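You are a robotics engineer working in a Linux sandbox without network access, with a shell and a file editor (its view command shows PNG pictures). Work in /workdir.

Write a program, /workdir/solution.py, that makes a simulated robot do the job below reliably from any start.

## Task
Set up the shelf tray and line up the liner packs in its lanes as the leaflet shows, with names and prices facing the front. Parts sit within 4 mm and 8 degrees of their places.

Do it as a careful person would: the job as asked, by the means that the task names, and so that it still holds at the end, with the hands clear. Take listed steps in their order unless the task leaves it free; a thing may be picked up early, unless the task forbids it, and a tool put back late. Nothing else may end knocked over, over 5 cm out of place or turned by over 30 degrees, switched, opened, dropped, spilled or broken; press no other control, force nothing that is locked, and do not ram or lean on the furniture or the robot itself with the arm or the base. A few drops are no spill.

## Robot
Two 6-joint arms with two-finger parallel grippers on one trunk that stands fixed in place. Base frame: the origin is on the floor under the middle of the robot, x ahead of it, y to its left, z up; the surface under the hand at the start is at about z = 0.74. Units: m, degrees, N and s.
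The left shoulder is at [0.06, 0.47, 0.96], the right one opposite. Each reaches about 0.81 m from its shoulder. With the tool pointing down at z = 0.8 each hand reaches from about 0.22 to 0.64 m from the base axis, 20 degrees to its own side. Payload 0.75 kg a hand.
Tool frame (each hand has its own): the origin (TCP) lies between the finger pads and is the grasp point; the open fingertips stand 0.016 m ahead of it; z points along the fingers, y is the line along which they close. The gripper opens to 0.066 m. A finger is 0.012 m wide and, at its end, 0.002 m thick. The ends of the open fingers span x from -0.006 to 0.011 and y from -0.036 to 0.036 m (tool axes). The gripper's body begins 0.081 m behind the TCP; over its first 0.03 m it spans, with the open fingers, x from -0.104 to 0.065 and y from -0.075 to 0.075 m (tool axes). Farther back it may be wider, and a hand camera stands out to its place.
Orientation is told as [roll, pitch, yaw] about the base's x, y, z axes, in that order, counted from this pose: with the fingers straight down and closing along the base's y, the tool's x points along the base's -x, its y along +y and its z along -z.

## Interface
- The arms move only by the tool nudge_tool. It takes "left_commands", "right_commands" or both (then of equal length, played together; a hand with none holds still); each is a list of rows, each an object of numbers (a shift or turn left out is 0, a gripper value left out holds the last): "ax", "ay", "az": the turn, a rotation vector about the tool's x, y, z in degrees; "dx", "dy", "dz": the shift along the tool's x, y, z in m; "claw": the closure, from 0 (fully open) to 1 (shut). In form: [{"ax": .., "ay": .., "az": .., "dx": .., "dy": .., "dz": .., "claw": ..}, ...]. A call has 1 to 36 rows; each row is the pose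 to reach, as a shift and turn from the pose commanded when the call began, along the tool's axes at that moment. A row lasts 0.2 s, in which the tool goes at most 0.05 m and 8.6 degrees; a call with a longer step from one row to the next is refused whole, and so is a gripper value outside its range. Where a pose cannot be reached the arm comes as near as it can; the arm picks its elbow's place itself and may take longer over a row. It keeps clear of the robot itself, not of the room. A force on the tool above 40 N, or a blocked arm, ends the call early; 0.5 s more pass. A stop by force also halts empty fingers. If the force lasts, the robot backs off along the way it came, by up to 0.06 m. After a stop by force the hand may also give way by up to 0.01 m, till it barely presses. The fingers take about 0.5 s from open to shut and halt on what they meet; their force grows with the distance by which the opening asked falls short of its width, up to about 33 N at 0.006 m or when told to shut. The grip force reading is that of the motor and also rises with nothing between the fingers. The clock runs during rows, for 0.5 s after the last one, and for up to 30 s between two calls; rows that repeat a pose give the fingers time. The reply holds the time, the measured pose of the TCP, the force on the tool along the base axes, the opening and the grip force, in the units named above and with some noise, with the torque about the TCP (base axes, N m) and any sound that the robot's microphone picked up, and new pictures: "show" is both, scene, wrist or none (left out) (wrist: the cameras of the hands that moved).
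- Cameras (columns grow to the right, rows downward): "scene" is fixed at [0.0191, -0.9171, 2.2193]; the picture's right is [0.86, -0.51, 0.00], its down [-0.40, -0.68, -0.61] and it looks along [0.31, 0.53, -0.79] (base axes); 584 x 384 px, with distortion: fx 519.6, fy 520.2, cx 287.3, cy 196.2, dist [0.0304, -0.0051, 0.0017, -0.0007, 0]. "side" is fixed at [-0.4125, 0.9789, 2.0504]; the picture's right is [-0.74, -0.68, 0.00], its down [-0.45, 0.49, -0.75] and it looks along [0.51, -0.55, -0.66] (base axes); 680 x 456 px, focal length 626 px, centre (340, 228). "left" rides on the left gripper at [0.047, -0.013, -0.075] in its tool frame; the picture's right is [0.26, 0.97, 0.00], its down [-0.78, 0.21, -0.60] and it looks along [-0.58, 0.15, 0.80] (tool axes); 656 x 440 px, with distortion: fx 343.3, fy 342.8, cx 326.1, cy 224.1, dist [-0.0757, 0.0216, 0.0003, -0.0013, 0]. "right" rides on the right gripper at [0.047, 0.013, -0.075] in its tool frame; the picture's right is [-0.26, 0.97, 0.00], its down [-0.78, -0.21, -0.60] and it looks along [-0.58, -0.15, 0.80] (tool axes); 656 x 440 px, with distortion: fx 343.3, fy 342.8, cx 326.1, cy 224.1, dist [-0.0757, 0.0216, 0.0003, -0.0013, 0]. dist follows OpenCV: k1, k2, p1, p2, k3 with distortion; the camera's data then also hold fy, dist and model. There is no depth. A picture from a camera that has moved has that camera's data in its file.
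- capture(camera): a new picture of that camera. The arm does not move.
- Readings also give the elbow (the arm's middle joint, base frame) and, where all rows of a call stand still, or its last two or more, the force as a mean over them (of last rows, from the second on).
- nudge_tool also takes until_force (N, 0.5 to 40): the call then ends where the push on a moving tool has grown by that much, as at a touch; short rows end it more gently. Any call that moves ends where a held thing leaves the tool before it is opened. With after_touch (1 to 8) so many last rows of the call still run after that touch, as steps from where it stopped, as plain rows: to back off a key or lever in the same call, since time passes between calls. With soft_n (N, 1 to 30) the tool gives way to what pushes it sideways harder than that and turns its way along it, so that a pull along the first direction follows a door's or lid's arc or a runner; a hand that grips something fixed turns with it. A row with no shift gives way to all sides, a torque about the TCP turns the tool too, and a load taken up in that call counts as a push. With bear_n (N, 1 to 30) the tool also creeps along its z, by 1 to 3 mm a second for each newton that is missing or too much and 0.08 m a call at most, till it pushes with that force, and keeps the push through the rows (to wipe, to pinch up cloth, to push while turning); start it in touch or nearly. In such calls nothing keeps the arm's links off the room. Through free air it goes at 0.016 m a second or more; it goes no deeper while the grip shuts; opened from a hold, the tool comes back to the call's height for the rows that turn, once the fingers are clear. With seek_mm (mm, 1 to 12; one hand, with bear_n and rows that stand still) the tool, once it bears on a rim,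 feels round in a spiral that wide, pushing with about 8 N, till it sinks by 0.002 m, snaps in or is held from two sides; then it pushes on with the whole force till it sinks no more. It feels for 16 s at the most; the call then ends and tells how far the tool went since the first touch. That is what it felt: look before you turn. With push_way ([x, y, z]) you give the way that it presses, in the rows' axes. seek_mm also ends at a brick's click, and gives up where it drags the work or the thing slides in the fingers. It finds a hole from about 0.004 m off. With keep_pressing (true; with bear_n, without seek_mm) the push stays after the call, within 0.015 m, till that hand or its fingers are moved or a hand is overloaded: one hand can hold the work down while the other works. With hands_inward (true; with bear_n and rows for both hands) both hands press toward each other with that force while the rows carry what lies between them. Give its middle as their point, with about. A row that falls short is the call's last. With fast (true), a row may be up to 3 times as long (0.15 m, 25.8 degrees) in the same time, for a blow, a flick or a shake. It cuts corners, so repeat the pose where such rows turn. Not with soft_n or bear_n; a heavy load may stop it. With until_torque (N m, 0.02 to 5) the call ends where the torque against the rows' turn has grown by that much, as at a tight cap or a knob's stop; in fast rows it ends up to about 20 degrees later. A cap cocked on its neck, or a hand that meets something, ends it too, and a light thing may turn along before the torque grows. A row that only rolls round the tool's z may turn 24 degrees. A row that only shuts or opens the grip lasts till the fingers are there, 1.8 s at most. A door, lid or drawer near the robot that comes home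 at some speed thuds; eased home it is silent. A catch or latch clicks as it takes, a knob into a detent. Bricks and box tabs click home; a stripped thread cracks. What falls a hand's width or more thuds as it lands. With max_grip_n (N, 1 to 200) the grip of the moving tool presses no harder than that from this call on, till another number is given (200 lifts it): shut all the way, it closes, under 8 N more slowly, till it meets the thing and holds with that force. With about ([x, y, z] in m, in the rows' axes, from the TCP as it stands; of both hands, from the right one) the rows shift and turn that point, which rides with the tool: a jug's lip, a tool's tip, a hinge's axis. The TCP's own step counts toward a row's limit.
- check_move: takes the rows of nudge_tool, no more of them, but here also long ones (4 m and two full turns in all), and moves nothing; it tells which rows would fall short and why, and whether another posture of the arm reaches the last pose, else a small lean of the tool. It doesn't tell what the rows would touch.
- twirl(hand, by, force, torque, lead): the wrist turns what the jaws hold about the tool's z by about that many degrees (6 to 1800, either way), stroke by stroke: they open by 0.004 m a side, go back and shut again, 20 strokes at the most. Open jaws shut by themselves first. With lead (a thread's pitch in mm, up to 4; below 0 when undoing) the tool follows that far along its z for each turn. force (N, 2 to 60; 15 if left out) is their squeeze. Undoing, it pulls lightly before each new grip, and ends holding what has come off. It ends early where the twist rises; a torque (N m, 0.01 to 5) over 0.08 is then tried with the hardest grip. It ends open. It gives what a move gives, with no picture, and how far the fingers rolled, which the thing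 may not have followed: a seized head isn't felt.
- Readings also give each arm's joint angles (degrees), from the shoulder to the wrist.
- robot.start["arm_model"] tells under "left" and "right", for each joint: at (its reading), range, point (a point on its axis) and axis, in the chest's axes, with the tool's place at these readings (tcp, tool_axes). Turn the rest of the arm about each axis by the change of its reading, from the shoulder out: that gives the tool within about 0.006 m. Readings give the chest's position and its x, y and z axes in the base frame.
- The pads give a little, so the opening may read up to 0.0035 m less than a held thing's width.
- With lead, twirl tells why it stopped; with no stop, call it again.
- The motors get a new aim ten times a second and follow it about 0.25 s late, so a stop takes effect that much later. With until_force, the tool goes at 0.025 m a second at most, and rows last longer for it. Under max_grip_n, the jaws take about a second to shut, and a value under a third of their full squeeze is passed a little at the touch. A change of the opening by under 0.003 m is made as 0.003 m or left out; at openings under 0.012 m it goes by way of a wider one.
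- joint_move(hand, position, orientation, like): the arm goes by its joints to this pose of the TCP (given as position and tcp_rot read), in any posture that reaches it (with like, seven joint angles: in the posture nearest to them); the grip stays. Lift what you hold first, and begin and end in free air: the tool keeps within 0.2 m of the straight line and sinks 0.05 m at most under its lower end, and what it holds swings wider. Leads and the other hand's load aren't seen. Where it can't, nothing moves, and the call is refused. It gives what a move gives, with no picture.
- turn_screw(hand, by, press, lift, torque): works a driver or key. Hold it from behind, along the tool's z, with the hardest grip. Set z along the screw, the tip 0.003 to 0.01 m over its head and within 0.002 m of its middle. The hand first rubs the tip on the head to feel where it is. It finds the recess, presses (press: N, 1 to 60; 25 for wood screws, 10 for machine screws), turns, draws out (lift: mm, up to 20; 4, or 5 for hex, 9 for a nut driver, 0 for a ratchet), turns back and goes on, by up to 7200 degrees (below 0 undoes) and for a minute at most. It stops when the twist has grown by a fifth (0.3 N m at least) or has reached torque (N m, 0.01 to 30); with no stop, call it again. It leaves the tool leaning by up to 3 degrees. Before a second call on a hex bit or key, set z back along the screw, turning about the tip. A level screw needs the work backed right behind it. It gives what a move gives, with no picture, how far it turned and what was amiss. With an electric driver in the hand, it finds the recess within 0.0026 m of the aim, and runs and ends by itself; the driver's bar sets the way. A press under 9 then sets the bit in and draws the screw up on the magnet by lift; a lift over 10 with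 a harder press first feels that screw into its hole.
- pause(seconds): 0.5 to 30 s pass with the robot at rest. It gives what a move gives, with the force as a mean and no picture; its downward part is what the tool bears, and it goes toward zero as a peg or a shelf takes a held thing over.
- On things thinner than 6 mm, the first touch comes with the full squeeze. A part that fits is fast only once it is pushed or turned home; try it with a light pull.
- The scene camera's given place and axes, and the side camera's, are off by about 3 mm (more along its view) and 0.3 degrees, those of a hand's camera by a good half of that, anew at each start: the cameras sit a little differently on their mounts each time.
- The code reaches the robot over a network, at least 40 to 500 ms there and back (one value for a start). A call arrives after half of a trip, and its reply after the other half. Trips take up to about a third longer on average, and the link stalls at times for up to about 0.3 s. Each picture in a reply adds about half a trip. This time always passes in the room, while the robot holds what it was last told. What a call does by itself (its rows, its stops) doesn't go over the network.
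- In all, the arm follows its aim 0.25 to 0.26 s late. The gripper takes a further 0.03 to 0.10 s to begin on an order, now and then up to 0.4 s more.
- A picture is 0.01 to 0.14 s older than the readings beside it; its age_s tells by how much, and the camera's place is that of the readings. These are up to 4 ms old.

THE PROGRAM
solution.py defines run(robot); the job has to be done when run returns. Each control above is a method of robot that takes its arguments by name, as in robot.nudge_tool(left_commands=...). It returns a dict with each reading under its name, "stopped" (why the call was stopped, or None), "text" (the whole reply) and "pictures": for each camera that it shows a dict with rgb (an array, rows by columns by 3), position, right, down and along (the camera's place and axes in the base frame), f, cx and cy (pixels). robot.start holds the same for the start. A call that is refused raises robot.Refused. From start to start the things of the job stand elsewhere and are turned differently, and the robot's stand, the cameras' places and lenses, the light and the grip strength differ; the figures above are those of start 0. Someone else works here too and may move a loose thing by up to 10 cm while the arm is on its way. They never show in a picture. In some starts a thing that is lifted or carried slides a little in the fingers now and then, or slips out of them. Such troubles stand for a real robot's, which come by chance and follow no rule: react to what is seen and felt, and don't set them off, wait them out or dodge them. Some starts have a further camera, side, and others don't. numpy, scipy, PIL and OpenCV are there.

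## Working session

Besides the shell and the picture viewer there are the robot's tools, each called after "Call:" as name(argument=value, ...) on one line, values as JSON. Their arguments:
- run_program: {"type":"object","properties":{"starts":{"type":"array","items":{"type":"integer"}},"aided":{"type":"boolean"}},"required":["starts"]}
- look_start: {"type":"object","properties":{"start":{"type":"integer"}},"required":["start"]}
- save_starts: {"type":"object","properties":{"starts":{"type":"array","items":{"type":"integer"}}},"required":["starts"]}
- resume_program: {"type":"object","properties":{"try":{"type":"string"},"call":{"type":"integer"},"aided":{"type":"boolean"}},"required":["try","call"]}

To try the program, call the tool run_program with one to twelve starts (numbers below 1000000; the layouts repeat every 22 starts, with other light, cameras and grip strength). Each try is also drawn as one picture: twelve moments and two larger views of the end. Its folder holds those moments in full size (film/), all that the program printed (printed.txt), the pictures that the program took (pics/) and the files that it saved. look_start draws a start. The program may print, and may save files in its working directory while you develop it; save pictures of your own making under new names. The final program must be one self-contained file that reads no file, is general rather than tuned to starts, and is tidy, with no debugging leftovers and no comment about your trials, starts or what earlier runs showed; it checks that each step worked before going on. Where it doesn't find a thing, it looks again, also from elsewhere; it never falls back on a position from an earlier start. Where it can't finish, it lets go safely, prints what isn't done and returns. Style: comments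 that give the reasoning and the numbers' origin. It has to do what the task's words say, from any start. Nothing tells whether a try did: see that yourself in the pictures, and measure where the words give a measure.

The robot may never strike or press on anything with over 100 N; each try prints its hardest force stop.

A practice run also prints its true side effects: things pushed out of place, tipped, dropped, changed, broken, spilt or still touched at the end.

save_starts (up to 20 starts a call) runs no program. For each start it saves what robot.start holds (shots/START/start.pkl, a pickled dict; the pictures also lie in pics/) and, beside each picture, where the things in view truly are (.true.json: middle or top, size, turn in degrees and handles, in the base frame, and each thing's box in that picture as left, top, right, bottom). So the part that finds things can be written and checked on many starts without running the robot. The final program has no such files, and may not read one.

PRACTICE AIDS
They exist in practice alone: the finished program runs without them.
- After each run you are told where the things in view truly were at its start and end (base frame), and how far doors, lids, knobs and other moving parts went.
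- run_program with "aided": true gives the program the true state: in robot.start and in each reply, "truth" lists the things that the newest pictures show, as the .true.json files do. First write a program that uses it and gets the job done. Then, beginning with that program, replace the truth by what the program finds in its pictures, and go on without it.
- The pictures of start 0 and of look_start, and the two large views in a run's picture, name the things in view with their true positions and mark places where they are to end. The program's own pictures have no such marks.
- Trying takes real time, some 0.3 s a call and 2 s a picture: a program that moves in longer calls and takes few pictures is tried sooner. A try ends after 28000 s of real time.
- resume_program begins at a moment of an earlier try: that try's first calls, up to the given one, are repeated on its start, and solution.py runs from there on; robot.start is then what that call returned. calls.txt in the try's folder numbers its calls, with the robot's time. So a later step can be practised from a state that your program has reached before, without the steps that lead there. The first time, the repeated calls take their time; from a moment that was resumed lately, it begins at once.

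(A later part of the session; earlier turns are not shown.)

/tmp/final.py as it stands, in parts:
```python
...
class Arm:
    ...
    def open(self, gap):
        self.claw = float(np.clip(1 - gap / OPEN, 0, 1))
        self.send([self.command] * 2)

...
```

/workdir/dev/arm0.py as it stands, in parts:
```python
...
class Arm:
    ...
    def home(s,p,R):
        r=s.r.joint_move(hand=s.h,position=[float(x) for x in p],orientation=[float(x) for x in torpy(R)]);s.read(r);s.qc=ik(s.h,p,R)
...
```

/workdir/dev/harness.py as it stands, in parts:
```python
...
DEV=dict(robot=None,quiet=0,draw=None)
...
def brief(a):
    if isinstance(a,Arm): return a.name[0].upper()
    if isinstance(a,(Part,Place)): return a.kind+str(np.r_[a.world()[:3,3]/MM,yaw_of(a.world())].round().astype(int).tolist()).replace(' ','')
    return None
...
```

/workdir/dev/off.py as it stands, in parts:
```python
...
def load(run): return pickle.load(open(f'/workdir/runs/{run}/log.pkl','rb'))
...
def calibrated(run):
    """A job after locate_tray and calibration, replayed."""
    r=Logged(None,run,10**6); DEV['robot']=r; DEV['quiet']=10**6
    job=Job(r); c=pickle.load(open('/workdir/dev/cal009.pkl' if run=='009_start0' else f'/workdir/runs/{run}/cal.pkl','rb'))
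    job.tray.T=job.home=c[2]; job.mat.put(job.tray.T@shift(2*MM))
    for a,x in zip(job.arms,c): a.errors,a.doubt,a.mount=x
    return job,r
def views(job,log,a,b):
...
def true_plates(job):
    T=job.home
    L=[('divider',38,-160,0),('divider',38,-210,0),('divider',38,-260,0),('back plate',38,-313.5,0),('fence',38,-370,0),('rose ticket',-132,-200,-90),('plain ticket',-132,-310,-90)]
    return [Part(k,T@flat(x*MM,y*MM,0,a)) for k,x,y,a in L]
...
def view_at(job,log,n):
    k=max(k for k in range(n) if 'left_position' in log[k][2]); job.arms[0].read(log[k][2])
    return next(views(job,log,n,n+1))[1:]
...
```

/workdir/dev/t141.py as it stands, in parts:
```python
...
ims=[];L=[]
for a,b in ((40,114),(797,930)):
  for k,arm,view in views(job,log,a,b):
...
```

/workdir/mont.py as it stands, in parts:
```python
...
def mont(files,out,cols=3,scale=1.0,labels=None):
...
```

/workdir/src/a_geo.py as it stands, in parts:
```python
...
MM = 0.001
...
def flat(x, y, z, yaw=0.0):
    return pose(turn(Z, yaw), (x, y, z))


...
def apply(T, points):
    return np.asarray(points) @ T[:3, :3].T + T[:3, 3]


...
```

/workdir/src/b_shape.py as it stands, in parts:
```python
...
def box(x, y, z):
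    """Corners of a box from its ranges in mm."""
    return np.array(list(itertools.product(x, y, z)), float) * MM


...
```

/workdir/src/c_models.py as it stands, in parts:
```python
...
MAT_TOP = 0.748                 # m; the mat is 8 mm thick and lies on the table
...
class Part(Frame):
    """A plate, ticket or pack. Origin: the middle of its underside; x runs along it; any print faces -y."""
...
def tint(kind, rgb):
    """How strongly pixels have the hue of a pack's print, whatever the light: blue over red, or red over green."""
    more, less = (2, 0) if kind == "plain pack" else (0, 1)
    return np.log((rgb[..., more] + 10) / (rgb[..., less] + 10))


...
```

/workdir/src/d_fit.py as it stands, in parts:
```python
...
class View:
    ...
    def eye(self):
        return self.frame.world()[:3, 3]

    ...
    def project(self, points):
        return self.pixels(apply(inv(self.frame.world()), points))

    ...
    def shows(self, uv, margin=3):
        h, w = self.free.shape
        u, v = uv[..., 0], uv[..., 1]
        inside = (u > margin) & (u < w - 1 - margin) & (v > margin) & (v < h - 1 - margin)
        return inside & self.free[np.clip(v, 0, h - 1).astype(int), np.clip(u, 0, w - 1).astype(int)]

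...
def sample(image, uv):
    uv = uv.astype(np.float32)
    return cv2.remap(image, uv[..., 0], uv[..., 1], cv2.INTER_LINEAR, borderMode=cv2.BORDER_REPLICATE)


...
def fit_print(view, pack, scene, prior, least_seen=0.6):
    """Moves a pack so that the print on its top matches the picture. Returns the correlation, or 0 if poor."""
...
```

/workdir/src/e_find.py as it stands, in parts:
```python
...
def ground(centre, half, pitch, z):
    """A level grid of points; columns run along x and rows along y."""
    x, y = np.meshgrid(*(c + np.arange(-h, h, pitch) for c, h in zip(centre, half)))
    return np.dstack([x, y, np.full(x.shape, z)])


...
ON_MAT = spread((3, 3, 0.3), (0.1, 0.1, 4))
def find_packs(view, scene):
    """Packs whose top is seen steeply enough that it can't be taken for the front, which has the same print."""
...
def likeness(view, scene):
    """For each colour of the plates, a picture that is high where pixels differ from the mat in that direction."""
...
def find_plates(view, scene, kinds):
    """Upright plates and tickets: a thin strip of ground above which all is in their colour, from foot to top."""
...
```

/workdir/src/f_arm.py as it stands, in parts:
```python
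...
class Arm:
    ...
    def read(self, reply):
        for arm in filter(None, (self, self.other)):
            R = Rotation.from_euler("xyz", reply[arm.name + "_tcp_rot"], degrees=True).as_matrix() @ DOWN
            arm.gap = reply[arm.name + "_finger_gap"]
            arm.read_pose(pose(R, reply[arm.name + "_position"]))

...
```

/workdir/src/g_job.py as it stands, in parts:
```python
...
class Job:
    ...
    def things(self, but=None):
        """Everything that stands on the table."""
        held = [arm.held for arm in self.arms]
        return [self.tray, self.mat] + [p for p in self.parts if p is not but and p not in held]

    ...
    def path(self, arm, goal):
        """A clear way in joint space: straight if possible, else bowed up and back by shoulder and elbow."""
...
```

Call:
run_program(starts=[165,166,167,168,169,170,171,172,173], aided=true)

```text
start 165: the program ran to its end; ended at 2365 s after 923 calls; force stops 0; side effects: none; picture: runs/060_start165/film.png
truly, at the start (base frame, m): lane divider middle [0.588, -0.21, 0.769], turned -90.0 degrees; lane divider middle [0.588, -0.26, 0.769], turned -90.0 degrees; lane divider middle [0.588, -0.31, 0.769], turned -90.0 degrees; tall back plate middle [0.588, -0.364, 0.783], turned 0.0 degrees; low front fence middle [0.588, -0.42, 0.767], turned 0.0 degrees; plain liner pack middle [0.672, 0.338, 0.778], turned 36.0 degrees; plain liner pack middle [0.658, 0.115, 0.778], turned -86.0 degrees; plain liner pack middle [0.553, 0.22, 0.778], turned -90.0 degrees; plain liner pack middle [0.448, 0.22, 0.778], turned -93.0 degrees; price ticket middle [0.418, -0.36, 0.766], turned -90.0 degrees; rose liner pack middle [0.658, 0.22, 0.778], turned -96.0 degrees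; rose liner pack middle [0.553, 0.325, 0.778], turned -92.0 degrees; rose liner pack middle [0.553, 0.115, 0.778], turned -91.0 degrees; rose liner pack middle [0.448, 0.115, 0.778], turned -96.0 degrees; price ticket middle [0.418, -0.25, 0.766], turned -90.0 degrees; shelf tray middle [0.55, -0.05, 0.757], turned -90.0 degrees
truly, at the end (base frame, m): lane divider middle [0.559, 0.039, 0.775], turned -90.0 degrees; lane divider middle [0.56, -0.137, 0.775], turned -90.0 degrees; lane divider middle [0.559, -0.049, 0.775], turned -90.0 degrees; tall back plate middle [0.69, -0.049, 0.789], turned 90.0 degrees; low front fence middle [0.432, -0.051, 0.773], turned 90.0 degrees; plain liner pack middle [0.531, -0.005, 0.784], turned -89.0 degrees; plain liner pack middle [0.47, -0.007, 0.784], turned -89.0 degrees; plain liner pack middle [0.649, -0.007, 0.784], turned -89.0 degrees; plain liner pack middle [0.59, -0.006, 0.784], turned -90.0 degrees; price ticket middle [0.416, -0.007, 0.772], turned -90.0 degrees; rose liner pack middle [0.474, -0.095, 0.784], turned -89.0 degrees; rose liner pack middle [0.648, -0.093, 0.784], turned -89.0 degrees; rose liner pack middle [0.531, -0.095, 0.784], turned -90.0 degrees; rose liner pack middle [0.59, -0.093, 0.784], turned -91.0 degrees; price ticket middle [0.417, -0.094, 0.772], turned -90.0 degrees; security tag middle [0.248, -0.74, 0.75], turned -110.0 degrees
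{'right': 1.85}
All parts are in their places.
calls 923 time 2364.4 cpu 93

start 166: the program ran to its end; ended at 2313 s after 828 calls; force stops 0; side effects: none; picture: runs/060_start166/film.png
truly, at the start (base frame, m): lane divider middle [0.588, -0.11, 0.769], turned -90.0 degrees; lane divider middle [0.588, -0.16, 0.769], turned -90.0 degrees; lane divider middle [0.588, -0.21, 0.769], turned -90.0 degrees; tall back plate middle [0.588, -0.263, 0.783], turned 0.0 degrees; low front fence middle [0.588, -0.32, 0.767], turned 0.0 degrees; plain liner pack middle [0.658, 0.425, 0.778], turned -86.0 degrees; plain liner pack middle [0.658, 0.215, 0.778], turned -86.0 degrees; plain liner pack middle [0.553, 0.32, 0.778], turned -90.0 degrees; plain liner pack middle [0.448, 0.32, 0.778], turned -93.0 degrees; price ticket middle [0.418, -0.26, 0.766], turned -90.0 degrees; rose liner pack middle [0.658, 0.32, 0.778], turned -96.0 degrees; rose liner pack middle [0.563, 0.443, 0.778], turned -48.0 degrees; rose liner pack middle [0.553, 0.215, 0.778], turned -91.0 degrees; rose liner pack middle [0.448, 0.215, 0.778], turned -96.0 degrees; price ticket middle [0.418, -0.15, 0.766], turned -90.0 degrees; shelf tray middle [0.55, 0.05, 0.757], turned -90.0 degrees
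truly, at the end (base frame, m): lane divider middle [0.435, 0.052, 0.775], turned -90.0 degrees; lane divider middle [0.436, -0.038, 0.775], turned -90.0 degrees; lane divider middle [0.437, 0.141, 0.775], turned -90.0 degrees; tall back plate middle [0.565, 0.051, 0.789], turned 90.0 degrees; low front fence middle [0.588, -0.32, 0.767], turned 0.0 degrees; plain liner pack middle [0.408, 0.095, 0.784], turned -89.0 degrees; plain liner pack middle [0.349, 0.095, 0.784], turned -89.0 degrees; plain liner pack middle [0.467, 0.096, 0.784], turned -90.0 degrees; plain liner pack middle [0.526, 0.095, 0.784], turned -90.0 degrees; price ticket middle [0.418, -0.26, 0.766], turned -90.0 degrees; rose liner pack middle [0.658, 0.32, 0.778], turned -96.0 degrees; rose liner pack middle [0.562, 0.443, 0.778], turned -49.0 degrees; rose liner pack middle [0.553, 0.215, 0.778], turned -91.0 degrees; rose liner pack middle [0.448, 0.215, 0.778], turned -96.0 degrees; price ticket middle [0.418, -0.15, 0.766], turned -90.0 degrees; security tag middle [0.248, -0.64, 0.75], turned -110.0 degrees
{'left': 1.85}
[586] FREE HANDS after Stuck('no rose pack is to be seen')
[706] FREE HANDS after Stuck('no rose pack is to be seen')
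[826] FREE HANDS after Stuck('no rose pack is to be seen')
Not finished: no rose pack is to be seen.
Not in place: rose pack, rose pack, rose pack, rose pack, fence, plain ticket, rose ticket.
calls 828 time 2312.5 cpu 377

start 167: the program ran to its end; ended at 3780 s after 1305 calls; force stops 0; side effects: none; picture: runs/060_start167/film.png
truly, at the start (base frame, m): lane divider middle [0.588, -0.11, 0.769], turned -90.0 degrees; lane divider middle [0.588, -0.16, 0.769], turned -90.0 degrees; lane divider middle [0.588, -0.21, 0.769], turned -90.0 degrees; tall back plate middle [0.588, -0.263, 0.783], turned 0.0 degrees; low front fence middle [0.588, -0.32, 0.767], turned 0.0 degrees; plain liner pack middle [0.658, 0.425, 0.778], turned -86.0 degrees; plain liner pack middle [0.643, 0.215, 0.778], turned 58.0 degrees; plain liner pack middle [0.553, 0.32, 0.778], turned -90.0 degrees; plain liner pack middle [0.448, 0.32, 0.778], turned -93.0 degrees; price ticket middle [0.418, -0.26, 0.766], turned -90.0 degrees; rose liner pack middle [0.658, 0.32, 0.778], turned -96.0 degrees; rose liner pack middle [0.549, 0.443, 0.778], turned 172.0 degrees; rose liner pack middle [0.553, 0.215, 0.778], turned -91.0 degrees; rose liner pack middle [0.448, 0.215, 0.778], turned -96.0 degrees; price ticket middle [0.418, -0.15, 0.766], turned -90.0 degrees; shelf tray middle [0.55, 0.05, 0.757], turned -90.0 degrees
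truly, at the end (base frame, m): lane divider middle [0.557, 0.049, 0.775], turned -90.0 degrees; lane divider middle [0.558, 0.136, 0.775], turned -90.0 degrees; lane divider middle [0.557, -0.041, 0.775], turned -90.0 degrees; tall back plate middle [0.687, 0.048, 0.789], turned 90.0 degrees; low front fence middle [0.428, 0.048, 0.773], turned 90.0 degrees; plain liner pack middle [0.53, 0.092, 0.784], turned -90.0 degrees; plain liner pack middle [0.471, 0.094, 0.784], turned -89.0 degrees; plain liner pack middle [0.587, 0.094, 0.784], turned -90.0 degrees; plain liner pack middle [0.647, 0.093, 0.784], turned -90.0 degrees; price ticket middle [0.418, -0.26, 0.766], turned -90.0 degrees; rose liner pack middle [0.47, 0.006, 0.784], turned -90.0 degrees; rose liner pack middle [0.528, 0.003, 0.784], turned -90.0 degrees; rose liner pack middle [0.587, 0.003, 0.784], turned -91.0 degrees; rose liner pack middle [0.645, 0.002, 0.784], turned -90.0 degrees; price ticket middle [0.418, -0.15, 0.766], turned -90.0 degrees; security tag middle [0.248, -0.64, 0.75], turned -110.0 degrees
{'left': 1.4, 'right': 1.4}
[407] FORGET plain pack[448,321,748,-93] 
[1040] FREE HANDS after Stuck('no plain ticket is to be seen')
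[1171] FREE HANDS after Stuck('no plain ticket is to be seen')
[1304] FREE HANDS after Stuck('no plain ticket is to be seen')
Not finished: no plain ticket is to be seen.
Not in place: plain ticket, rose ticket.
calls 1305 time 3779.5 cpu 155

start 168: the program ran to its end; ended at 2263 s after 842 calls; force stops 1, the hardest at 40 N; side effects: none; picture: runs/060_start168/film.png
truly, at the start (base frame, m): lane divider middle [0.588, -0.11, 0.769], turned -90.0 degrees; lane divider middle [0.588, -0.16, 0.769], turned -90.0 degrees; lane divider middle [0.588, -0.21, 0.769], turned -90.0 degrees; tall back plate middle [0.588, -0.264, 0.783], turned 0.0 degrees; low front fence middle [0.588, -0.32, 0.767], turned 0.0 degrees; plain liner pack middle [0.658, 0.425, 0.778], turned -86.0 degrees; plain liner pack middle [0.658, 0.215, 0.778], turned -86.0 degrees; plain liner pack middle [0.553, 0.32, 0.778], turned -90.0 degrees; plain liner pack middle [0.448, 0.32, 0.778], turned -93.0 degrees; price ticket middle [0.418, -0.26, 0.766], turned -90.0 degrees; rose liner pack middle [0.639, 0.338, 0.778], turned -174.0 degrees; rose liner pack middle [0.553, 0.425, 0.778], turned -92.0 degrees; rose liner pack middle [0.543, 0.198, 0.778], turned 169.0 degrees; rose liner pack middle [0.448, 0.215, 0.778], turned -96.0 degrees; price ticket middle [0.418, -0.15, 0.766], turned -90.0 degrees; security tag middle [0.248, -0.64, 0.75], turned -110.0 degrees
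truly, at the end (base frame, m): lane divider middle [0.559, 0.141, 0.775], turned -90.0 degrees; lane divider middle [0.559, 0.054, 0.775], turned -90.0 degrees; lane divider middle [0.558, -0.034, 0.775], turned -90.0 degrees; tall back plate middle [0.688, 0.053, 0.789], turned 90.0 degrees; low front fence middle [0.431, 0.053, 0.773], turned 90.0 degrees; plain liner pack middle [0.528, 0.098, 0.784], turned -89.0 degrees; plain liner pack middle [0.471, 0.097, 0.784], turned -89.0 degrees; plain liner pack middle [0.646, 0.097, 0.784], turned -90.0 degrees; plain liner pack middle [0.587, 0.098, 0.784], turned -89.0 degrees; price ticket middle [0.415, 0.096, 0.772], turned -90.0 degrees; rose liner pack middle [0.47, 0.008, 0.784], turned -89.0 degrees; rose liner pack middle [0.647, 0.009, 0.784], turned -89.0 degrees; rose liner pack middle [0.529, 0.009, 0.784], turned -90.0 degrees; rose liner pack middle [0.59, 0.007, 0.784], turned -90.0 degrees; price ticket middle [0.415, 0.009, 0.772], turned -90.0 degrees; security tag middle [0.248, -0.64, 0.75], turned -110.0 degrees
{'right': 1.85}
[296] !! stopped: stopped in row 10 (right hand): the force on the tool passed its limit at 40 N (the readings are from after th
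All parts are in their places.
calls 842 time 2262.6 cpu 91

start 169: the program ran to its end; ended at 3553 s after 1285 calls; force stops 1, the hardest at 40 N; side effects: none; picture: runs/060_start169/film.png
truly, at the start (base frame, m): lane divider middle [0.588, -0.11, 0.769], turned -90.0 degrees; lane divider middle [0.588, -0.16, 0.769], turned -90.0 degrees; lane divider middle [0.588, -0.21, 0.769], turned -90.0 degrees; tall back plate middle [0.588, -0.264, 0.783], turned 0.0 degrees; low front fence middle [0.588, -0.32, 0.767], turned 0.0 degrees; plain liner pack middle [0.658, 0.425, 0.778], turned -86.0 degrees; plain liner pack middle [0.658, 0.215, 0.778], turned -86.0 degrees; plain liner pack middle [0.553, 0.32, 0.778], turned -90.0 degrees; plain liner pack middle [0.448, 0.32, 0.778], turned -93.0 degrees; price ticket middle [0.418, -0.26, 0.766], turned -90.0 degrees; rose liner pack middle [0.658, 0.32, 0.778], turned -96.0 degrees; rose liner pack middle [0.553, 0.425, 0.778], turned -92.0 degrees; rose liner pack middle [0.572, 0.224, 0.778], turned 176.0 degrees; rose liner pack middle [0.448, 0.215, 0.778], turned -96.0 degrees; price ticket middle [0.418, -0.15, 0.766], turned -90.0 degrees; shelf tray middle [0.55, 0.05, 0.757], turned -90.0 degrees
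truly, at the end (base frame, m): lane divider middle [0.562, 0.054, 0.775], turned -91.0 degrees; lane divider middle [0.559, -0.034, 0.775], turned -91.0 degrees; lane divider middle [0.564, 0.141, 0.775], turned -91.0 degrees; tall back plate middle [0.69, 0.05, 0.789], turned 89.0 degrees; low front fence middle [0.433, 0.056, 0.773], turned 89.0 degrees; plain liner pack middle [0.533, 0.097, 0.784], turned -91.0 degrees; plain liner pack middle [0.476, 0.099, 0.784], turned -91.0 degrees; plain liner pack middle [0.65, 0.093, 0.784], turned -91.0 degrees; plain liner pack middle [0.592, 0.095, 0.784], turned -91.0 degrees; price ticket middle [0.418, 0.102, 0.772], turned -92.0 degrees; rose liner pack middle [0.473, 0.011, 0.784], turned -92.0 degrees; rose liner pack middle [0.648, 0.007, 0.784], turned -91.0 degrees; rose liner pack middle [0.532, 0.009, 0.784], turned -91.0 degrees; rose liner pack middle [0.59, 0.009, 0.784], turned -91.0 degrees; price ticket middle [0.416, 0.013, 0.772], turned -92.0 degrees; security tag middle [0.248, -0.64, 0.75], turned -110.0 degrees
{'left': 1.85}
[409] FORGET plain pack[450,321,748,-93] 
[946] FREE HANDS after Stuck("the tray isn't to be seen")
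[1075] !! stopped: stopped in row 10 (right hand): the force on the tool passed its limit at 40 N (the readings are from after th
[1110] FREE HANDS after Stuck("the plain ticket doesn't go down")
All parts are in their places.
calls 1285 time 3553.2 cpu 384

start 170: the program ran to its end; ended at 2115 s after 943 calls; force stops 0; side effects: none; picture: runs/060_start170/film.png
truly, at the start (base frame, m): lane divider middle [0.588, -0.11, 0.769], turned -90.0 degrees; lane divider middle [0.588, -0.16, 0.769], turned -90.0 degrees; lane divider middle [0.588, -0.21, 0.769], turned -90.0 degrees; tall back plate middle [0.588, -0.263, 0.783], turned 0.0 degrees; low front fence middle [0.588, -0.32, 0.767], turned 0.0 degrees; plain liner pack middle [0.658, 0.425, 0.778], turned -86.0 degrees; plain liner pack middle [0.658, 0.215, 0.778], turned -86.0 degrees; plain liner pack middle [0.535, 0.329, 0.778], turned 11.0 degrees; plain liner pack middle [0.448, 0.32, 0.778], turned -93.0 degrees; price ticket middle [0.418, -0.26, 0.766], turned -90.0 degrees; rose liner pack middle [0.658, 0.32, 0.778], turned -96.0 degrees; rose liner pack middle [0.553, 0.425, 0.778], turned -92.0 degrees; rose liner pack middle [0.551, 0.241, 0.778], turned -7.0 degrees; rose liner pack middle [0.447, 0.226, 0.778], turned -104.0 degrees; price ticket middle [0.418, -0.15, 0.766], turned -90.0 degrees; shelf tray middle [0.55, 0.05, 0.757], turned -90.0 degrees
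truly, at the end (base frame, m): lane divider middle [0.56, 0.137, 0.775], turned -90.0 degrees; lane divider middle [0.56, 0.05, 0.775], turned -90.0 degrees; lane divider middle [0.56, -0.038, 0.775], turned -90.0 degrees; tall back plate middle [0.689, 0.049, 0.789], turned 90.0 degrees; low front fence middle [0.432, 0.049, 0.773], turned 90.0 degrees; plain liner pack middle [0.53, 0.093, 0.784], turned -89.0 degrees; plain liner pack middle [0.471, 0.094, 0.784], turned -89.0 degrees; plain liner pack middle [0.588, 0.093, 0.784], turned -89.0 degrees; plain liner pack middle [0.648, 0.093, 0.784], turned -89.0 degrees; price ticket middle [0.417, 0.093, 0.772], turned -90.0 degrees; rose liner pack middle [0.473, 0.006, 0.784], turned -90.0 degrees; rose liner pack middle [0.53, 0.005, 0.784], turned -89.0 degrees; rose liner pack middle [0.649, 0.005, 0.784], turned -89.0 degrees; rose liner pack middle [0.589, 0.004, 0.784], turned -90.0 degrees; price ticket middle [0.416, 0.005, 0.772], turned -90.0 degrees; security tag middle [0.248, -0.64, 0.75], turned -110.0 degrees
{'left': 1.4, 'right': 1.4}
[335] FORGET plain pack[538,323,748,11] 
All parts are in their places.
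calls 943 time 2115.2 cpu 95

start 171: the program ran to its end; ended at 2266 s after 942 calls; force stops 0; side effects: none; picture: runs/060_start171/film.png
truly, at the start (base frame, m): lane divider middle [0.588, -0.11, 0.769], turned -90.0 degrees; lane divider middle [0.588, -0.16, 0.769], turned -90.0 degrees; lane divider middle [0.588, -0.21, 0.769], turned -90.0 degrees; tall back plate middle [0.588, -0.264, 0.783], turned 0.0 degrees; low front fence middle [0.588, -0.32, 0.767], turned 0.0 degrees; plain liner pack middle [0.641, 0.413, 0.778], turned 152.0 degrees; plain liner pack middle [0.658, 0.215, 0.778], turned -86.0 degrees; plain liner pack middle [0.553, 0.32, 0.778], turned -90.0 degrees; plain liner pack middle [0.448, 0.32, 0.778], turned -93.0 degrees; price ticket middle [0.418, -0.26, 0.766], turned -90.0 degrees; rose liner pack middle [0.658, 0.32, 0.778], turned -96.0 degrees; rose liner pack middle [0.553, 0.425, 0.778], turned -92.0 degrees; rose liner pack middle [0.567, 0.221, 0.778], turned -20.0 degrees; rose liner pack middle [0.448, 0.215, 0.778], turned -96.0 degrees; price ticket middle [0.418, -0.15, 0.766], turned -90.0 degrees; shelf tray middle [0.55, 0.05, 0.757], turned -90.0 degrees
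truly, at the end (base frame, m): lane divider middle [0.555, 0.047, 0.775], turned -90.0 degrees; lane divider middle [0.555, -0.039, 0.775], turned -90.0 degrees; lane divider middle [0.556, 0.138, 0.775], turned -90.0 degrees; tall back plate middle [0.685, 0.048, 0.789], turned 90.0 degrees; low front fence middle [0.427, 0.048, 0.773], turned 90.0 degrees; plain liner pack middle [0.526, 0.091, 0.784], turned -90.0 degrees; plain liner pack middle [0.468, 0.093, 0.784], turned -89.0 degrees; plain liner pack middle [0.644, 0.094, 0.784], turned -89.0 degrees; plain liner pack middle [0.585, 0.091, 0.784], turned -90.0 degrees; price ticket middle [0.412, 0.092, 0.772], turned -90.0 degrees; rose liner pack middle [0.466, 0.004, 0.784], turned -90.0 degrees; rose liner pack middle [0.643, 0.003, 0.784], turned -90.0 degrees; rose liner pack middle [0.526, 0.006, 0.784], turned -90.0 degrees; rose liner pack middle [0.585, 0.003, 0.784], turned -90.0 degrees; price ticket middle [0.412, 0.005, 0.772], turned -90.0 degrees; security tag middle [0.248, -0.64, 0.75], turned -110.0 degrees
{'right': 1.85}
All parts are in their places.
calls 942 time 2265.6 cpu 125

start 172: the program ran to its end; ended at 2527 s after 969 calls; force stops 0; side effects: none; picture: runs/060_start172/film.png
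truly, at the start (base frame, m): lane divider middle [0.588, -0.16, 0.769], turned -90.0 degrees; lane divider middle [0.588, -0.21, 0.769], turned -90.0 degrees; lane divider middle [0.588, -0.26, 0.769], turned -90.0 degrees; tall back plate middle [0.588, -0.313, 0.783], turned 0.0 degrees; low front fence middle [0.588, -0.37, 0.767], turned 0.0 degrees; plain liner pack middle [0.652, 0.363, 0.778], turned -37.0 degrees; plain liner pack middle [0.658, 0.165, 0.778], turned -86.0 degrees; plain liner pack middle [0.553, 0.27, 0.778], turned -90.0 degrees; plain liner pack middle [0.448, 0.27, 0.778], turned -93.0 degrees; price ticket middle [0.418, -0.31, 0.766], turned -90.0 degrees; rose liner pack middle [0.674, 0.259, 0.778], turned 168.0 degrees; rose liner pack middle [0.553, 0.375, 0.778], turned -92.0 degrees; rose liner pack middle [0.553, 0.165, 0.778], turned -91.0 degrees; rose liner pack middle [0.448, 0.165, 0.778], turned -96.0 degrees; price ticket middle [0.418, -0.2, 0.766], turned -90.0 degrees; shelf tray middle [0.55, 0.0, 0.757], turned -90.0 degrees
truly, at the end (base frame, m): lane divider middle [0.556, 0.089, 0.775], turned -90.0 degrees; lane divider middle [0.556, 0.002, 0.775], turned -90.0 degrees; lane divider middle [0.557, -0.088, 0.775], turned -90.0 degrees; tall back plate middle [0.686, 0.003, 0.789], turned 90.0 degrees; low front fence middle [0.429, 0.0, 0.773], turned -90.0 degrees; plain liner pack middle [0.529, 0.045, 0.784], turned -88.0 degrees; plain liner pack middle [0.469, 0.046, 0.784], turned -88.0 degrees; plain liner pack middle [0.587, 0.044, 0.784], turned -89.0 degrees; plain liner pack middle [0.647, 0.044, 0.784], turned -89.0 degrees; price ticket middle [0.413, 0.045, 0.772], turned -90.0 degrees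; rose liner pack middle [0.471, -0.044, 0.784], turned -90.0 degrees; rose liner pack middle [0.645, -0.043, 0.784], turned -89.0 degrees; rose liner pack middle [0.586, -0.044, 0.784], turned -89.0 degrees; rose liner pack middle [0.528, -0.044, 0.784], turned -89.0 degrees; price ticket middle [0.414, -0.044, 0.772], turned -90.0 degrees; security tag middle [0.248, -0.69, 0.75], turned -110.0 degrees
{'left': 1.85}
[593] FORGET rose pack[455,165,748,-96] 
All parts are in their places.
calls 969 time 2526.7 cpu 236

start 173: the program ran to its end; ended at 2052 s after 807 calls; force stops 0; side effects: none; picture: runs/060_start173/film.png
truly, at the start (base frame, m): lane divider middle [0.588, -0.16, 0.769], turned -90.0 degrees; lane divider middle [0.588, -0.21, 0.769], turned -90.0 degrees; lane divider middle [0.588, -0.26, 0.769], turned -90.0 degrees; tall back plate middle [0.588, -0.313, 0.783], turned 0.0 degrees; low front fence middle [0.588, -0.37, 0.767], turned 0.0 degrees; plain liner pack middle [0.658, 0.375, 0.778], turned -86.0 degrees; plain liner pack middle [0.658, 0.165, 0.778], turned -86.0 degrees; plain liner pack middle [0.539, 0.26, 0.778], turned -140.0 degrees; plain liner pack middle [0.448, 0.27, 0.778], turned -93.0 degrees; price ticket middle [0.418, -0.31, 0.766], turned -90.0 degrees; rose liner pack middle [0.658, 0.27, 0.778], turned -96.0 degrees; rose liner pack middle [0.548, 0.392, 0.778], turned -64.0 degrees; rose liner pack middle [0.553, 0.165, 0.778], turned -91.0 degrees; rose liner pack middle [0.448, 0.165, 0.778], turned -96.0 degrees; price ticket middle [0.418, -0.2, 0.766], turned -90.0 degrees; shelf tray middle [0.55, 0.0, 0.757], turned -90.0 degrees
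truly, at the end (base frame, m): lane divider middle [0.559, 0.092, 0.775], turned -90.0 degrees; lane divider middle [0.558, 0.003, 0.775], turned -90.0 degrees; lane divider middle [0.557, -0.085, 0.775], turned -90.0 degrees; tall back plate middle [0.688, 0.003, 0.789], turned 90.0 degrees; low front fence middle [0.43, 0.002, 0.773], turned 90.0 degrees; plain liner pack middle [0.528, 0.045, 0.784], turned -90.0 degrees; plain liner pack middle [0.47, 0.048, 0.784], turned -89.0 degrees; plain liner pack middle [0.587, 0.046, 0.784], turned -90.0 degrees; plain liner pack middle [0.646, 0.045, 0.784], turned -90.0 degrees; price ticket middle [0.415, 0.047, 0.772], turned -90.0 degrees; rose liner pack middle [0.469, -0.041, 0.784], turned -90.0 degrees; rose liner pack middle [0.648, -0.042, 0.784], turned -90.0 degrees; rose liner pack middle [0.59, -0.044, 0.784], turned -90.0 degrees; rose liner pack middle [0.529, -0.043, 0.784], turned -90.0 degrees; price ticket middle [0.415, -0.042, 0.772], turned -90.0 degrees; security tag middle [0.248, -0.69, 0.75], turned -110.0 degrees
{'left': 1.4, 'right': 1.4}
[248] FORGET plain pack[440,270,748,-94] 
All parts are in their places.
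calls 807 time 2051.9 cpu 88
```

```bash
cd /workdir && cat > dev/t144.py <<'E'
exec(open('/workdir/dev/off.py').read())
run=sys.argv[1]; log=load(run); job,r=calibrated(run)
tr=[t for t in log[0][2]['truth'] if 'pack' in t['name']]
ims=[];L=[]
for k,arm,view in views(job,log,int(sys.argv[2]),int(sys.argv[3])):
    for t in tr:
        pack=Part('rose pack' if 'rose' in t['name'] else 'plain pack',flat(*(t['centre'][:2]-(np.array([.55,.05])-job.home[:2,3])),MAT_TOP,t['yaw']))
        top = apply(pack.T, box((-20, 0, 20), (-15, 0, 15), (60,)))
        if not view.shows(view.project(top)).all() or np.linalg.norm((pack.T[:3,3]-view.eye())[:2])>min(view.eye()[2]-.808,.25): continue
        rgb=sample(view.rgb, view.project(top)[None])
        print(k,arm.name,pack.kind,'rgb',np.median(rgb[0],0).round(),'rosy %.2f'%np.median(tint("rose pack",rgb)),'fit %.2f'%fit_print(view,pack,job.things()[:2],ON_MAT,.9))
    print('  found',[p.kind for p in find_packs(view,job.things()[:2])])
    ims.append(view.rgb.clip(0,255).astype('uint8')[...,::-1]); L.append(str(k))
mont(ims[:4],'/workdir/v/a.png',2,.8,L[:4])
E
python3 dev/t144.py 060_start166 40 50; echo; python3 dev/t144.py 059_start106 40 46 | head -30;  python3 dev/t144.py 060_start166 40 50 >/dev/null
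```

```text
40 left plain pack rgb [254. 255. 255.] rosy -0.00 fit 0.81
40 left rose pack rgb [255. 245. 255.] rosy 0.04 fit 0.67
40 left rose pack rgb [255. 254. 255.] rosy 0.00 fit 0.73
40 left rose pack rgb [255. 223. 255.] rosy 0.13 fit 0.77
  found ['plain pack']
  found []
44 left plain pack rgb [253. 255. 255.] rosy -0.01 fit 0.82
44 left plain pack rgb [252. 255. 255.] rosy -0.01 fit 0.74
44 left plain pack rgb [254. 255. 255.] rosy -0.00 fit 0.82
44 left rose pack rgb [255. 238. 250.] rosy 0.07 fit 0.77
44 left rose pack rgb [255. 255. 255.] rosy 0.00 fit 0.67
  found ['plain pack', 'plain pack', 'plain pack']
  found []
48 left plain pack rgb [253. 255. 255.] rosy -0.01 fit 0.76
48 left plain pack rgb [254. 255. 255.] rosy -0.01 fit 0.79
48 left plain pack rgb [253. 255. 255.] rosy -0.01 fit 0.79
48 left rose pack rgb [255. 211. 249.] rosy 0.18 fit 0.75
  found ['plain pack', 'plain pack', 'plain pack']

41 left plain pack rgb [221. 133. 158.] rosy -0.00 fit 0.00
41 left plain pack rgb [209. 150. 179.] rosy -0.00 fit 0.00
41 left rose pack rgb [136. 152. 150.] rosy -0.03 fit 0.00
41 left rose pack rgb [225. 132. 159.] rosy 0.32 fit 0.00
41 left rose pack rgb [255. 255. 255.] rosy 0.00 fit 0.00
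  found ['plain pack', 'rose pack', 'rose pack']
  found []
45 left plain pack rgb [122. 138. 153.] rosy -0.11 fit 0.00
45 left plain pack rgb [211. 133. 174.] rosy 0.35 fit 0.00
45 left plain pack rgb [238. 226. 202.] rosy 0.03 fit 0.00
45 left rose pack rgb [173. 164. 188.] rosy 0.00 fit 0.00
  found ['plain pack', 'plain pack', 'plain pack', 'rose pack']
```

View /workdir/v/a.png

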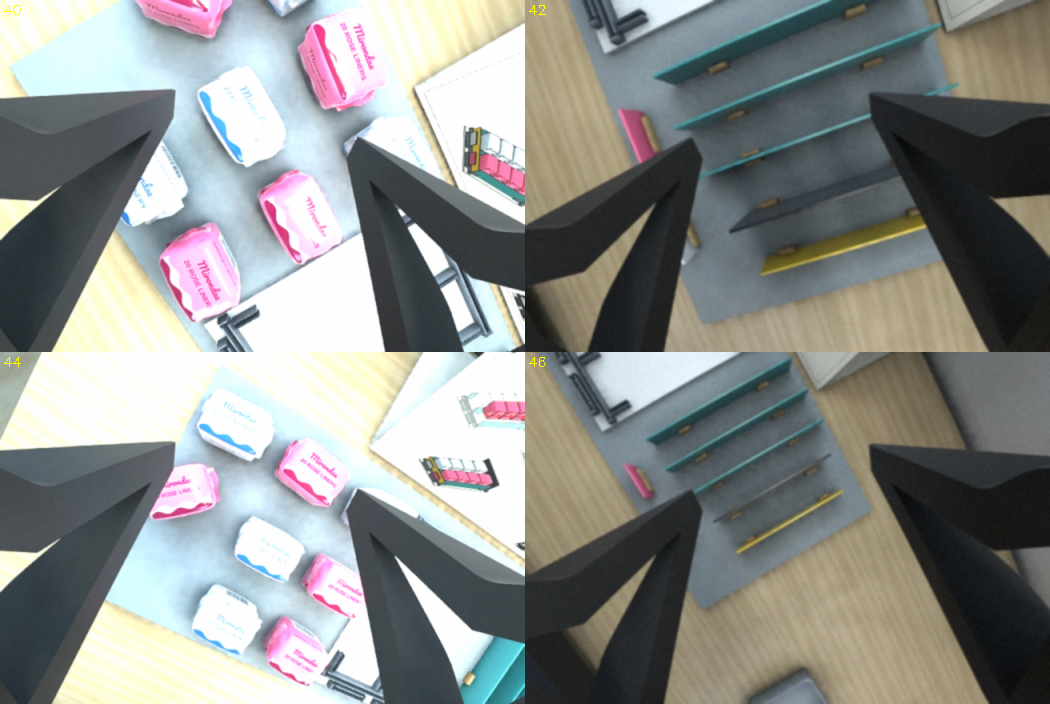

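```bash
cd /workdir && cat > dev/t145.py <<'E'
exec(open('/workdir/dev/off.py').read())
rows=[]
for run in sorted(glob.glob('/workdir/runs/056_*')+glob.glob('/workdir/runs/060_*')+glob.glob('/workdir/runs/059_*')):
    run=os.path.basename(run); log=load(run); job,r=calibrated(run)
    tr=[t for t in log[0][2]['truth'] if 'pack' in t['name']]
    ty=np.round(job.home[1,3]/.05)*.05
    for k,arm,view in views(job,log,38,56):
        for t in tr:
            pack=Part('rose pack' if 'rose' in t['name'] else 'plain pack',flat(*(t['centre'][:2]-(np.array([.55,ty])-job.home[:2,3])),MAT_TOP,t['yaw']))
            top = apply(pack.T, box((-20, 0, 20), (-15, 0, 15), (60,)))
            if not view.shows(view.project(top)).all() or np.linalg.norm((pack.T[:3,3]-view.eye())[:2])>min(view.eye()[2]-.808,.25): continue
            T0=pack.T.copy(); f=fit_print(view,pack,job.things()[:2],ON_MAT,.9)
            if f<.72: continue
            def S(T,x,y): return tint('rose pack',sample(view.rgb,view.project(apply(T,box(x,y,(60,))))[None]))
            rows.append((int(run.split('start')[1]),pack.kind[0]=='r',np.median(S(pack.T,(-20,0,20),(-15,0,15))),S(pack.T,range(-24,25,4),range(-22,19,4)).mean(),S(pack.T,range(-24,25,4),(-21,-19)).mean(),S(T0,range(-24,25,4),(-21,-19)).mean()))
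    del log
rows=np.array(rows)
for st in np.unique(rows[:,0]):
    R=rows[rows[:,0]==st]; a=R[R[:,1]==1][:,2:]; b=R[R[:,1]==0][:,2:]
    print(int(st),len(a),len(b),'rose min',a.min(0).round(2).tolist() if len(a) else '','plain max',b.max(0).round(2).tolist() if len(b) else '')
E
python3 dev/t145.py
```

```text
106 7 9 rose min [0.04, 0.32, 0.52, 0.54] plain max [-0.01, -0.06, -0.3, -0.3]
138 9 10 rose min [0.52, 0.62, 0.62, 0.42] plain max [-0.08, -0.11, -0.4, -0.27]
143 8 11 rose min [0.3, 0.62, 0.62, 0.36] plain max [-0.05, -0.12, -0.42, -0.26]
144 9 10 rose min [0.33, 0.55, 0.72, 0.69] plain max [-0.01, -0.07, -0.4, -0.34]
145 8 11 rose min [0.4, 0.59, 0.61, 0.5] plain max [-0.07, -0.12, -0.35, -0.32]
146 10 11 rose min [0.41, 0.64, 0.63, 0.48] plain max [-0.05, -0.11, -0.4, -0.33]
147 11 11 rose min [0.34, 0.61, 0.58, 0.51] plain max [-0.09, -0.14, -0.37, -0.39]
148 10 10 rose min [0.58, 0.7, 0.78, 0.62] plain max [-0.05, -0.08, -0.35, -0.3]
149 7 10 rose min [0.5, 0.57, 0.61, 0.51] plain max [-0.1, -0.15, -0.41, -0.36]
150 10 9 rose min [0.31, 0.56, 0.56, 0.51] plain max [-0.07, -0.11, -0.38, -0.36]
151 9 10 rose min [0.34, 0.55, 0.57, 0.51] plain max [-0.05, -0.11, -0.35, -0.34]
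152 10 8 rose min [0.42, 0.64, 0.58, 0.54] plain max [-0.04, -0.08, -0.31, -0.35]
153 5 4 rose min [0.36, 0.4, 0.54, 0.28] plain max [-0.07, -0.09, -0.4, -0.26]
162 9 8 rose min [0.36, 0.5, 0.55, 0.41] plain max [-0.03, -0.07, -0.28, -0.28]
165 7 11 rose min [0.35, 0.65, 0.64, 0.64] plain max [-0.05, -0.11, -0.4, -0.4]
166 7 10 rose min [0.0, 0.15, 0.55, 0.56] plain max [-0.0, -0.07, -0.32, -0.39]
167 9 11 rose min [0.08, 0.29, 0.43, 0.45] plain max [-0.0, -0.05, -0.32, -0.27]
168 8 10 rose min [0.45, 0.69, 0.76, 0.52] plain max [-0.05, -0.09, -0.41, -0.29]
169 5 7 rose min [0.0, 0.19, 0.68, 0.38] plain max [-0.0, -0.06, -0.31, -0.06]
170 9 8 rose min [0.51, 0.46, 0.46, 0.35] plain max [-0.01, -0.05, -0.34, -0.23]
171 8 9 rose min [0.42, 0.5, 0.61, 0.46] plain max [-0.06, -0.14, -0.42, -0.33]
172 6 6 rose min [0.01, 0.3, 0.69, 0.48] plain max [-0.0, -0.07, -0.47, -0.26]
173 10 10 rose min [0.15, 0.46, 0.62, 0.48] plain max [-0.02, -0.07, -0.41, -0.3]
```

```bash
cd /workdir && sed -i 's/for a,b in ((40,114),(797,930)):/for a,b in ((40,int(sys.argv[2])),):/' dev/t141.py && python3 dev/t141.py 060_start167 200 | awk '$4<0.6' | cut -c1-170
```

```text
51 right dist 0.36 dir 0.09 fit False 0.55 17 [-0.  -0.9  0.   0.6  0.   0.1] sd 0.7849336439356954 price False top [0.29, 0.29, 0.29]
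66 right dist 0.30 dir 0.20 fit False 0.43 18 [ 0.1 -1.   0.   0.6 -0.  -0. ] sd 1.316147059634646 price False top [0.17, 0.17, 0.17]
71 right dist 0.37 dir 0.44 fit False 0.52 14 [ 0.1 -1.1  0.   0.7 -0.  -0.1] sd 1.1911391739219337 price False top [0.24, 0.24, 0.24]
77 right dist 0.30 dir -0.31 fit True 0.85 23 [-0.2 -0.5 -0.   0.2  0.  -0. ] sd 0.5452363373546715 price True top [0.15, 0.15, 0.15]
83 right dist 0.41 dir 0.04 fit True 1.0 16 [-0.  -1.   0.   0.7 -0.  -0.1] sd 1.3136517364874263 price False top [0.19, 0.19, 0.2]
85 right dist 0.47 dir 0.45 fit False 0.48 11 [ 0.7 -1.2  0.   0.7  0.  -0. ] sd 1.3468837197039747 price False top [0.21, 0.21, 0.21]
88 right dist 0.31 dir -0.24 fit False 0.48 14 [ 0.  -0.5 -0.   0.3  0.  -0.1] sd 2.9999924210653752 price True top [0.21, 0.21, 0.21]
94 right dist 0.40 dir 0.00 fit True 0.95 21 [-0.  -0.9  0.   0.6 -0.  -0.2] sd 2.971871041806861 price False top [0.15, 0.16, 0.16]
98 right dist 0.34 dir -0.28 fit True 0.8 16 [-0.4 -0.3  0.   0.2 -0.   0.1] sd 1.5055907166340345 price True top [0.2, 0.2, 0.2]
133 left dist 0.36 dir 0.17 fit False 0.54 15 [-0.2 -0.5  0.   0.3 -0.  -0.1] sd 1.3428340082144685 price False top [0.29, 0.3, 0.3]
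145 left dist 0.31 dir -0.21 fit True 0.83 20 [-0.6 -0.1 -0.   0.2 -0.   0.3] sd 0.7026871633868692 price True top [0.29, 0.3, 0.31]
151 left dist 0.59 dir 0.09 fit False 0.8 8 [ 0.  -0.7  0.   0.4 -0.  -0.1] sd 2.9999986146184336 price False top [0.4, 0.41, 0.42]
153 left dist 0.41 dir -0.06 fit False 0.5 9 [ 0.1  1.1  0.  -0.9  0.  -0.2] sd 2.9846541038741474 price False top [0.2, 0.2, 0.24]
165 left dist 0.35 dir -0.30 fit True 0.83 15 [-0.9 -0.6 -0.   0.4 -0.   0.1] sd 1.2436040644581943 price True top [0.27, 0.27, 0.27]
175 left dist 0.38 dir -0.55 fit True 0.94 17 [ 0.1 -1.2 -0.   0.7 -0.   0. ] sd 0.941010783337242 price True top [0.47, 0.48, 0.5]
```

```bash
cd /workdir && cat > dev/t146.py <<'E'
exec(open('/workdir/dev/off.py').read())
ims=[];L=[]
for run,ks in (('060_start167',(77,98,145,165,175)),('058_start162',(65,85,847))):
  log=load(run); job,r=calibrated(run); TP=true_plates(job); tick=TP[-1]
  for k in ks:
    arm,view=view_at(job,log,k); scene=[job.tray,job.mat]+TP[:-1]
    image=cv2.dilate(likeness(view,scene)['plain'].astype(np.float32),np.ones((3,3)))
    grid=ground(tick.T[:3,3],(.07,.07),2*MM,MAT_TOP); uv=view.project(grid+36*MM*Z)
    foot=sample(image,uv); strips=cv2.morphologyEx(foot,cv2.MORPH_TOPHAT,np.ones((11,11)))*view.shows(uv)
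    up=lambda a: cv2.resize(np.clip(a,0,255).astype('uint8'),None,fx=3,fy=3,interpolation=cv2.INTER_NEAREST)
    ims+=[up(sample(view.rgb,uv)[...,::-1]),up(np.dstack([128+foot*300]*3)),up(np.dstack([(strips>.15)*255,strips*600,(strips>.3)*255]))]; L+=[str(k),'','']
    DEV.update(fits=1,quiet=0); print(k,[brief(p) for p in find_plates(view,scene,['plain ticket'])]); DEV.update(quiet=10**6)
mont(ims,'/workdir/v/a.png',6,1,L)
E
python3 dev/t146.py | cut -c1-140
```

```text
[0]     fit plain ticket BAD 0.70 n=19 moved [-2.2 -8.7 -0.   0.3 -0.   0. ] sd [1.3 0.6 0.2 1.  0.1 0.6]
[0]     fit plain ticket ok 0.79 n=15 moved [-0.4 -8.8 -0.   0.3  0.  -2.9] sd [11.   0.7  0.2  1.   0.1  0.8]
77 []
[0]     fit plain ticket BAD 0.62 n=13 moved [ 3.3  1.8 -0.  -0.  -0.   5.8] sd [1.1 0.7 0.2 1.  0.1 1.6]
[0]     fit plain ticket BAD 0.05 n=1 moved [ 0.2  1.1  0.  -0.1 -0.   0.8] sd [11.   1.1  0.2  1.   0.1  4. ]
[0]     fit plain ticket BAD 0.08 n=1 moved [-0.1 -0.   0.   0.  -0.   1. ] sd [8.6 3.2 0.2 1.  0.1 6.3]
[0]     fit plain ticket BAD 0.25 n=3 moved [ 0.7  1.6  0.  -0.  -0.  -1.5] sd [10.8  1.8  0.2  1.   0.1  5.5]
98 []
[0]     fit plain ticket BAD 0.73 n=16 moved [ -0.  -10.6  -0.    0.2   0.   -0.6] sd [11.   0.7  0.2  1.   0.1  0.7]
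[0]     fit plain ticket BAD 0.00 n=0 moved [-0.   0.6  0.  -0.  -0.   0.2] sd [11.   1.1  0.2  1.   0.1  9.9]
145 []
[0]     fit plain ticket BAD 0.50 n=7 moved [  1.3 -10.3  -0.    0.2  -0.    5.4] sd [2.2 1.4 0.2 1.  0.1 3.7]
[0]     fit plain ticket BAD 0.59 n=16 moved [ 0.   9.3  0.  -0.1  0.  -0.3] sd [6.9 0.7 0.2 1.  0.1 1.1]
[0]     fit plain ticket BAD 0.00 n=0 moved [-0.  -7.4 -0.   0.1 -0.   0.6] sd [3.  0.7 0.2 1.  0.1 1.5]
165 []
[0]     fit plain ticket BAD 0.00 n=0 moved [0. 0. 0. 0. 0. 0.] sd [9.9 6.5 0.2 1.  0.1 9.5]
[0]     fit plain ticket BAD 0.00 n=0 moved [-0.2  2.3  0.  -0.   0.  -0.4] sd [5.9 7.1 0.2 1.  0.1 6.5]
[0]     fit plain ticket BAD 0.25 n=5 moved [ 0.1  4.5  0.  -0.1 -0.   1.9] sd [5.4 1.1 0.2 1.  0.1 3.5]
175 []
[0]     fit plain ticket BAD 0.16 n=3 moved [ 0.   2.   0.  -0.   0.  -0.3] sd [9.8 1.5 0.2 1.  0.1 7.4]
[0]     fit plain ticket BAD 0.05 n=1 moved [-0.9 -6.3 -0.   0.1 -0.   8.3] sd [10.   3.4  0.2  1.   0.1  7.6]
[0]     fit plain ticket BAD 0.00 n=0 moved [0. 0. 0. 0. 0. 0.] sd [10.2  5.7  0.2  1.   0.1  5.7]
65 []
[0]     fit plain ticket BAD 0.05 n=1 moved [ 0.   3.3  0.  -0.   0.  -0.7] sd [4.3 2.  0.2 1.  0.1 7.2]
[0]     fit plain ticket BAD 0.00 n=0 moved [ 1.6 -7.9  0.   0.2  0.  -1.3] sd [12.   4.   0.2  1.   0.1 10.5]
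[0]     fit plain ticket BAD 0.00 n=0 moved [0. 0. 0. 0. 0. 0.] sd [7.5 5.4 0.2 1.  0.1 8.5]
85 []
847 []
```

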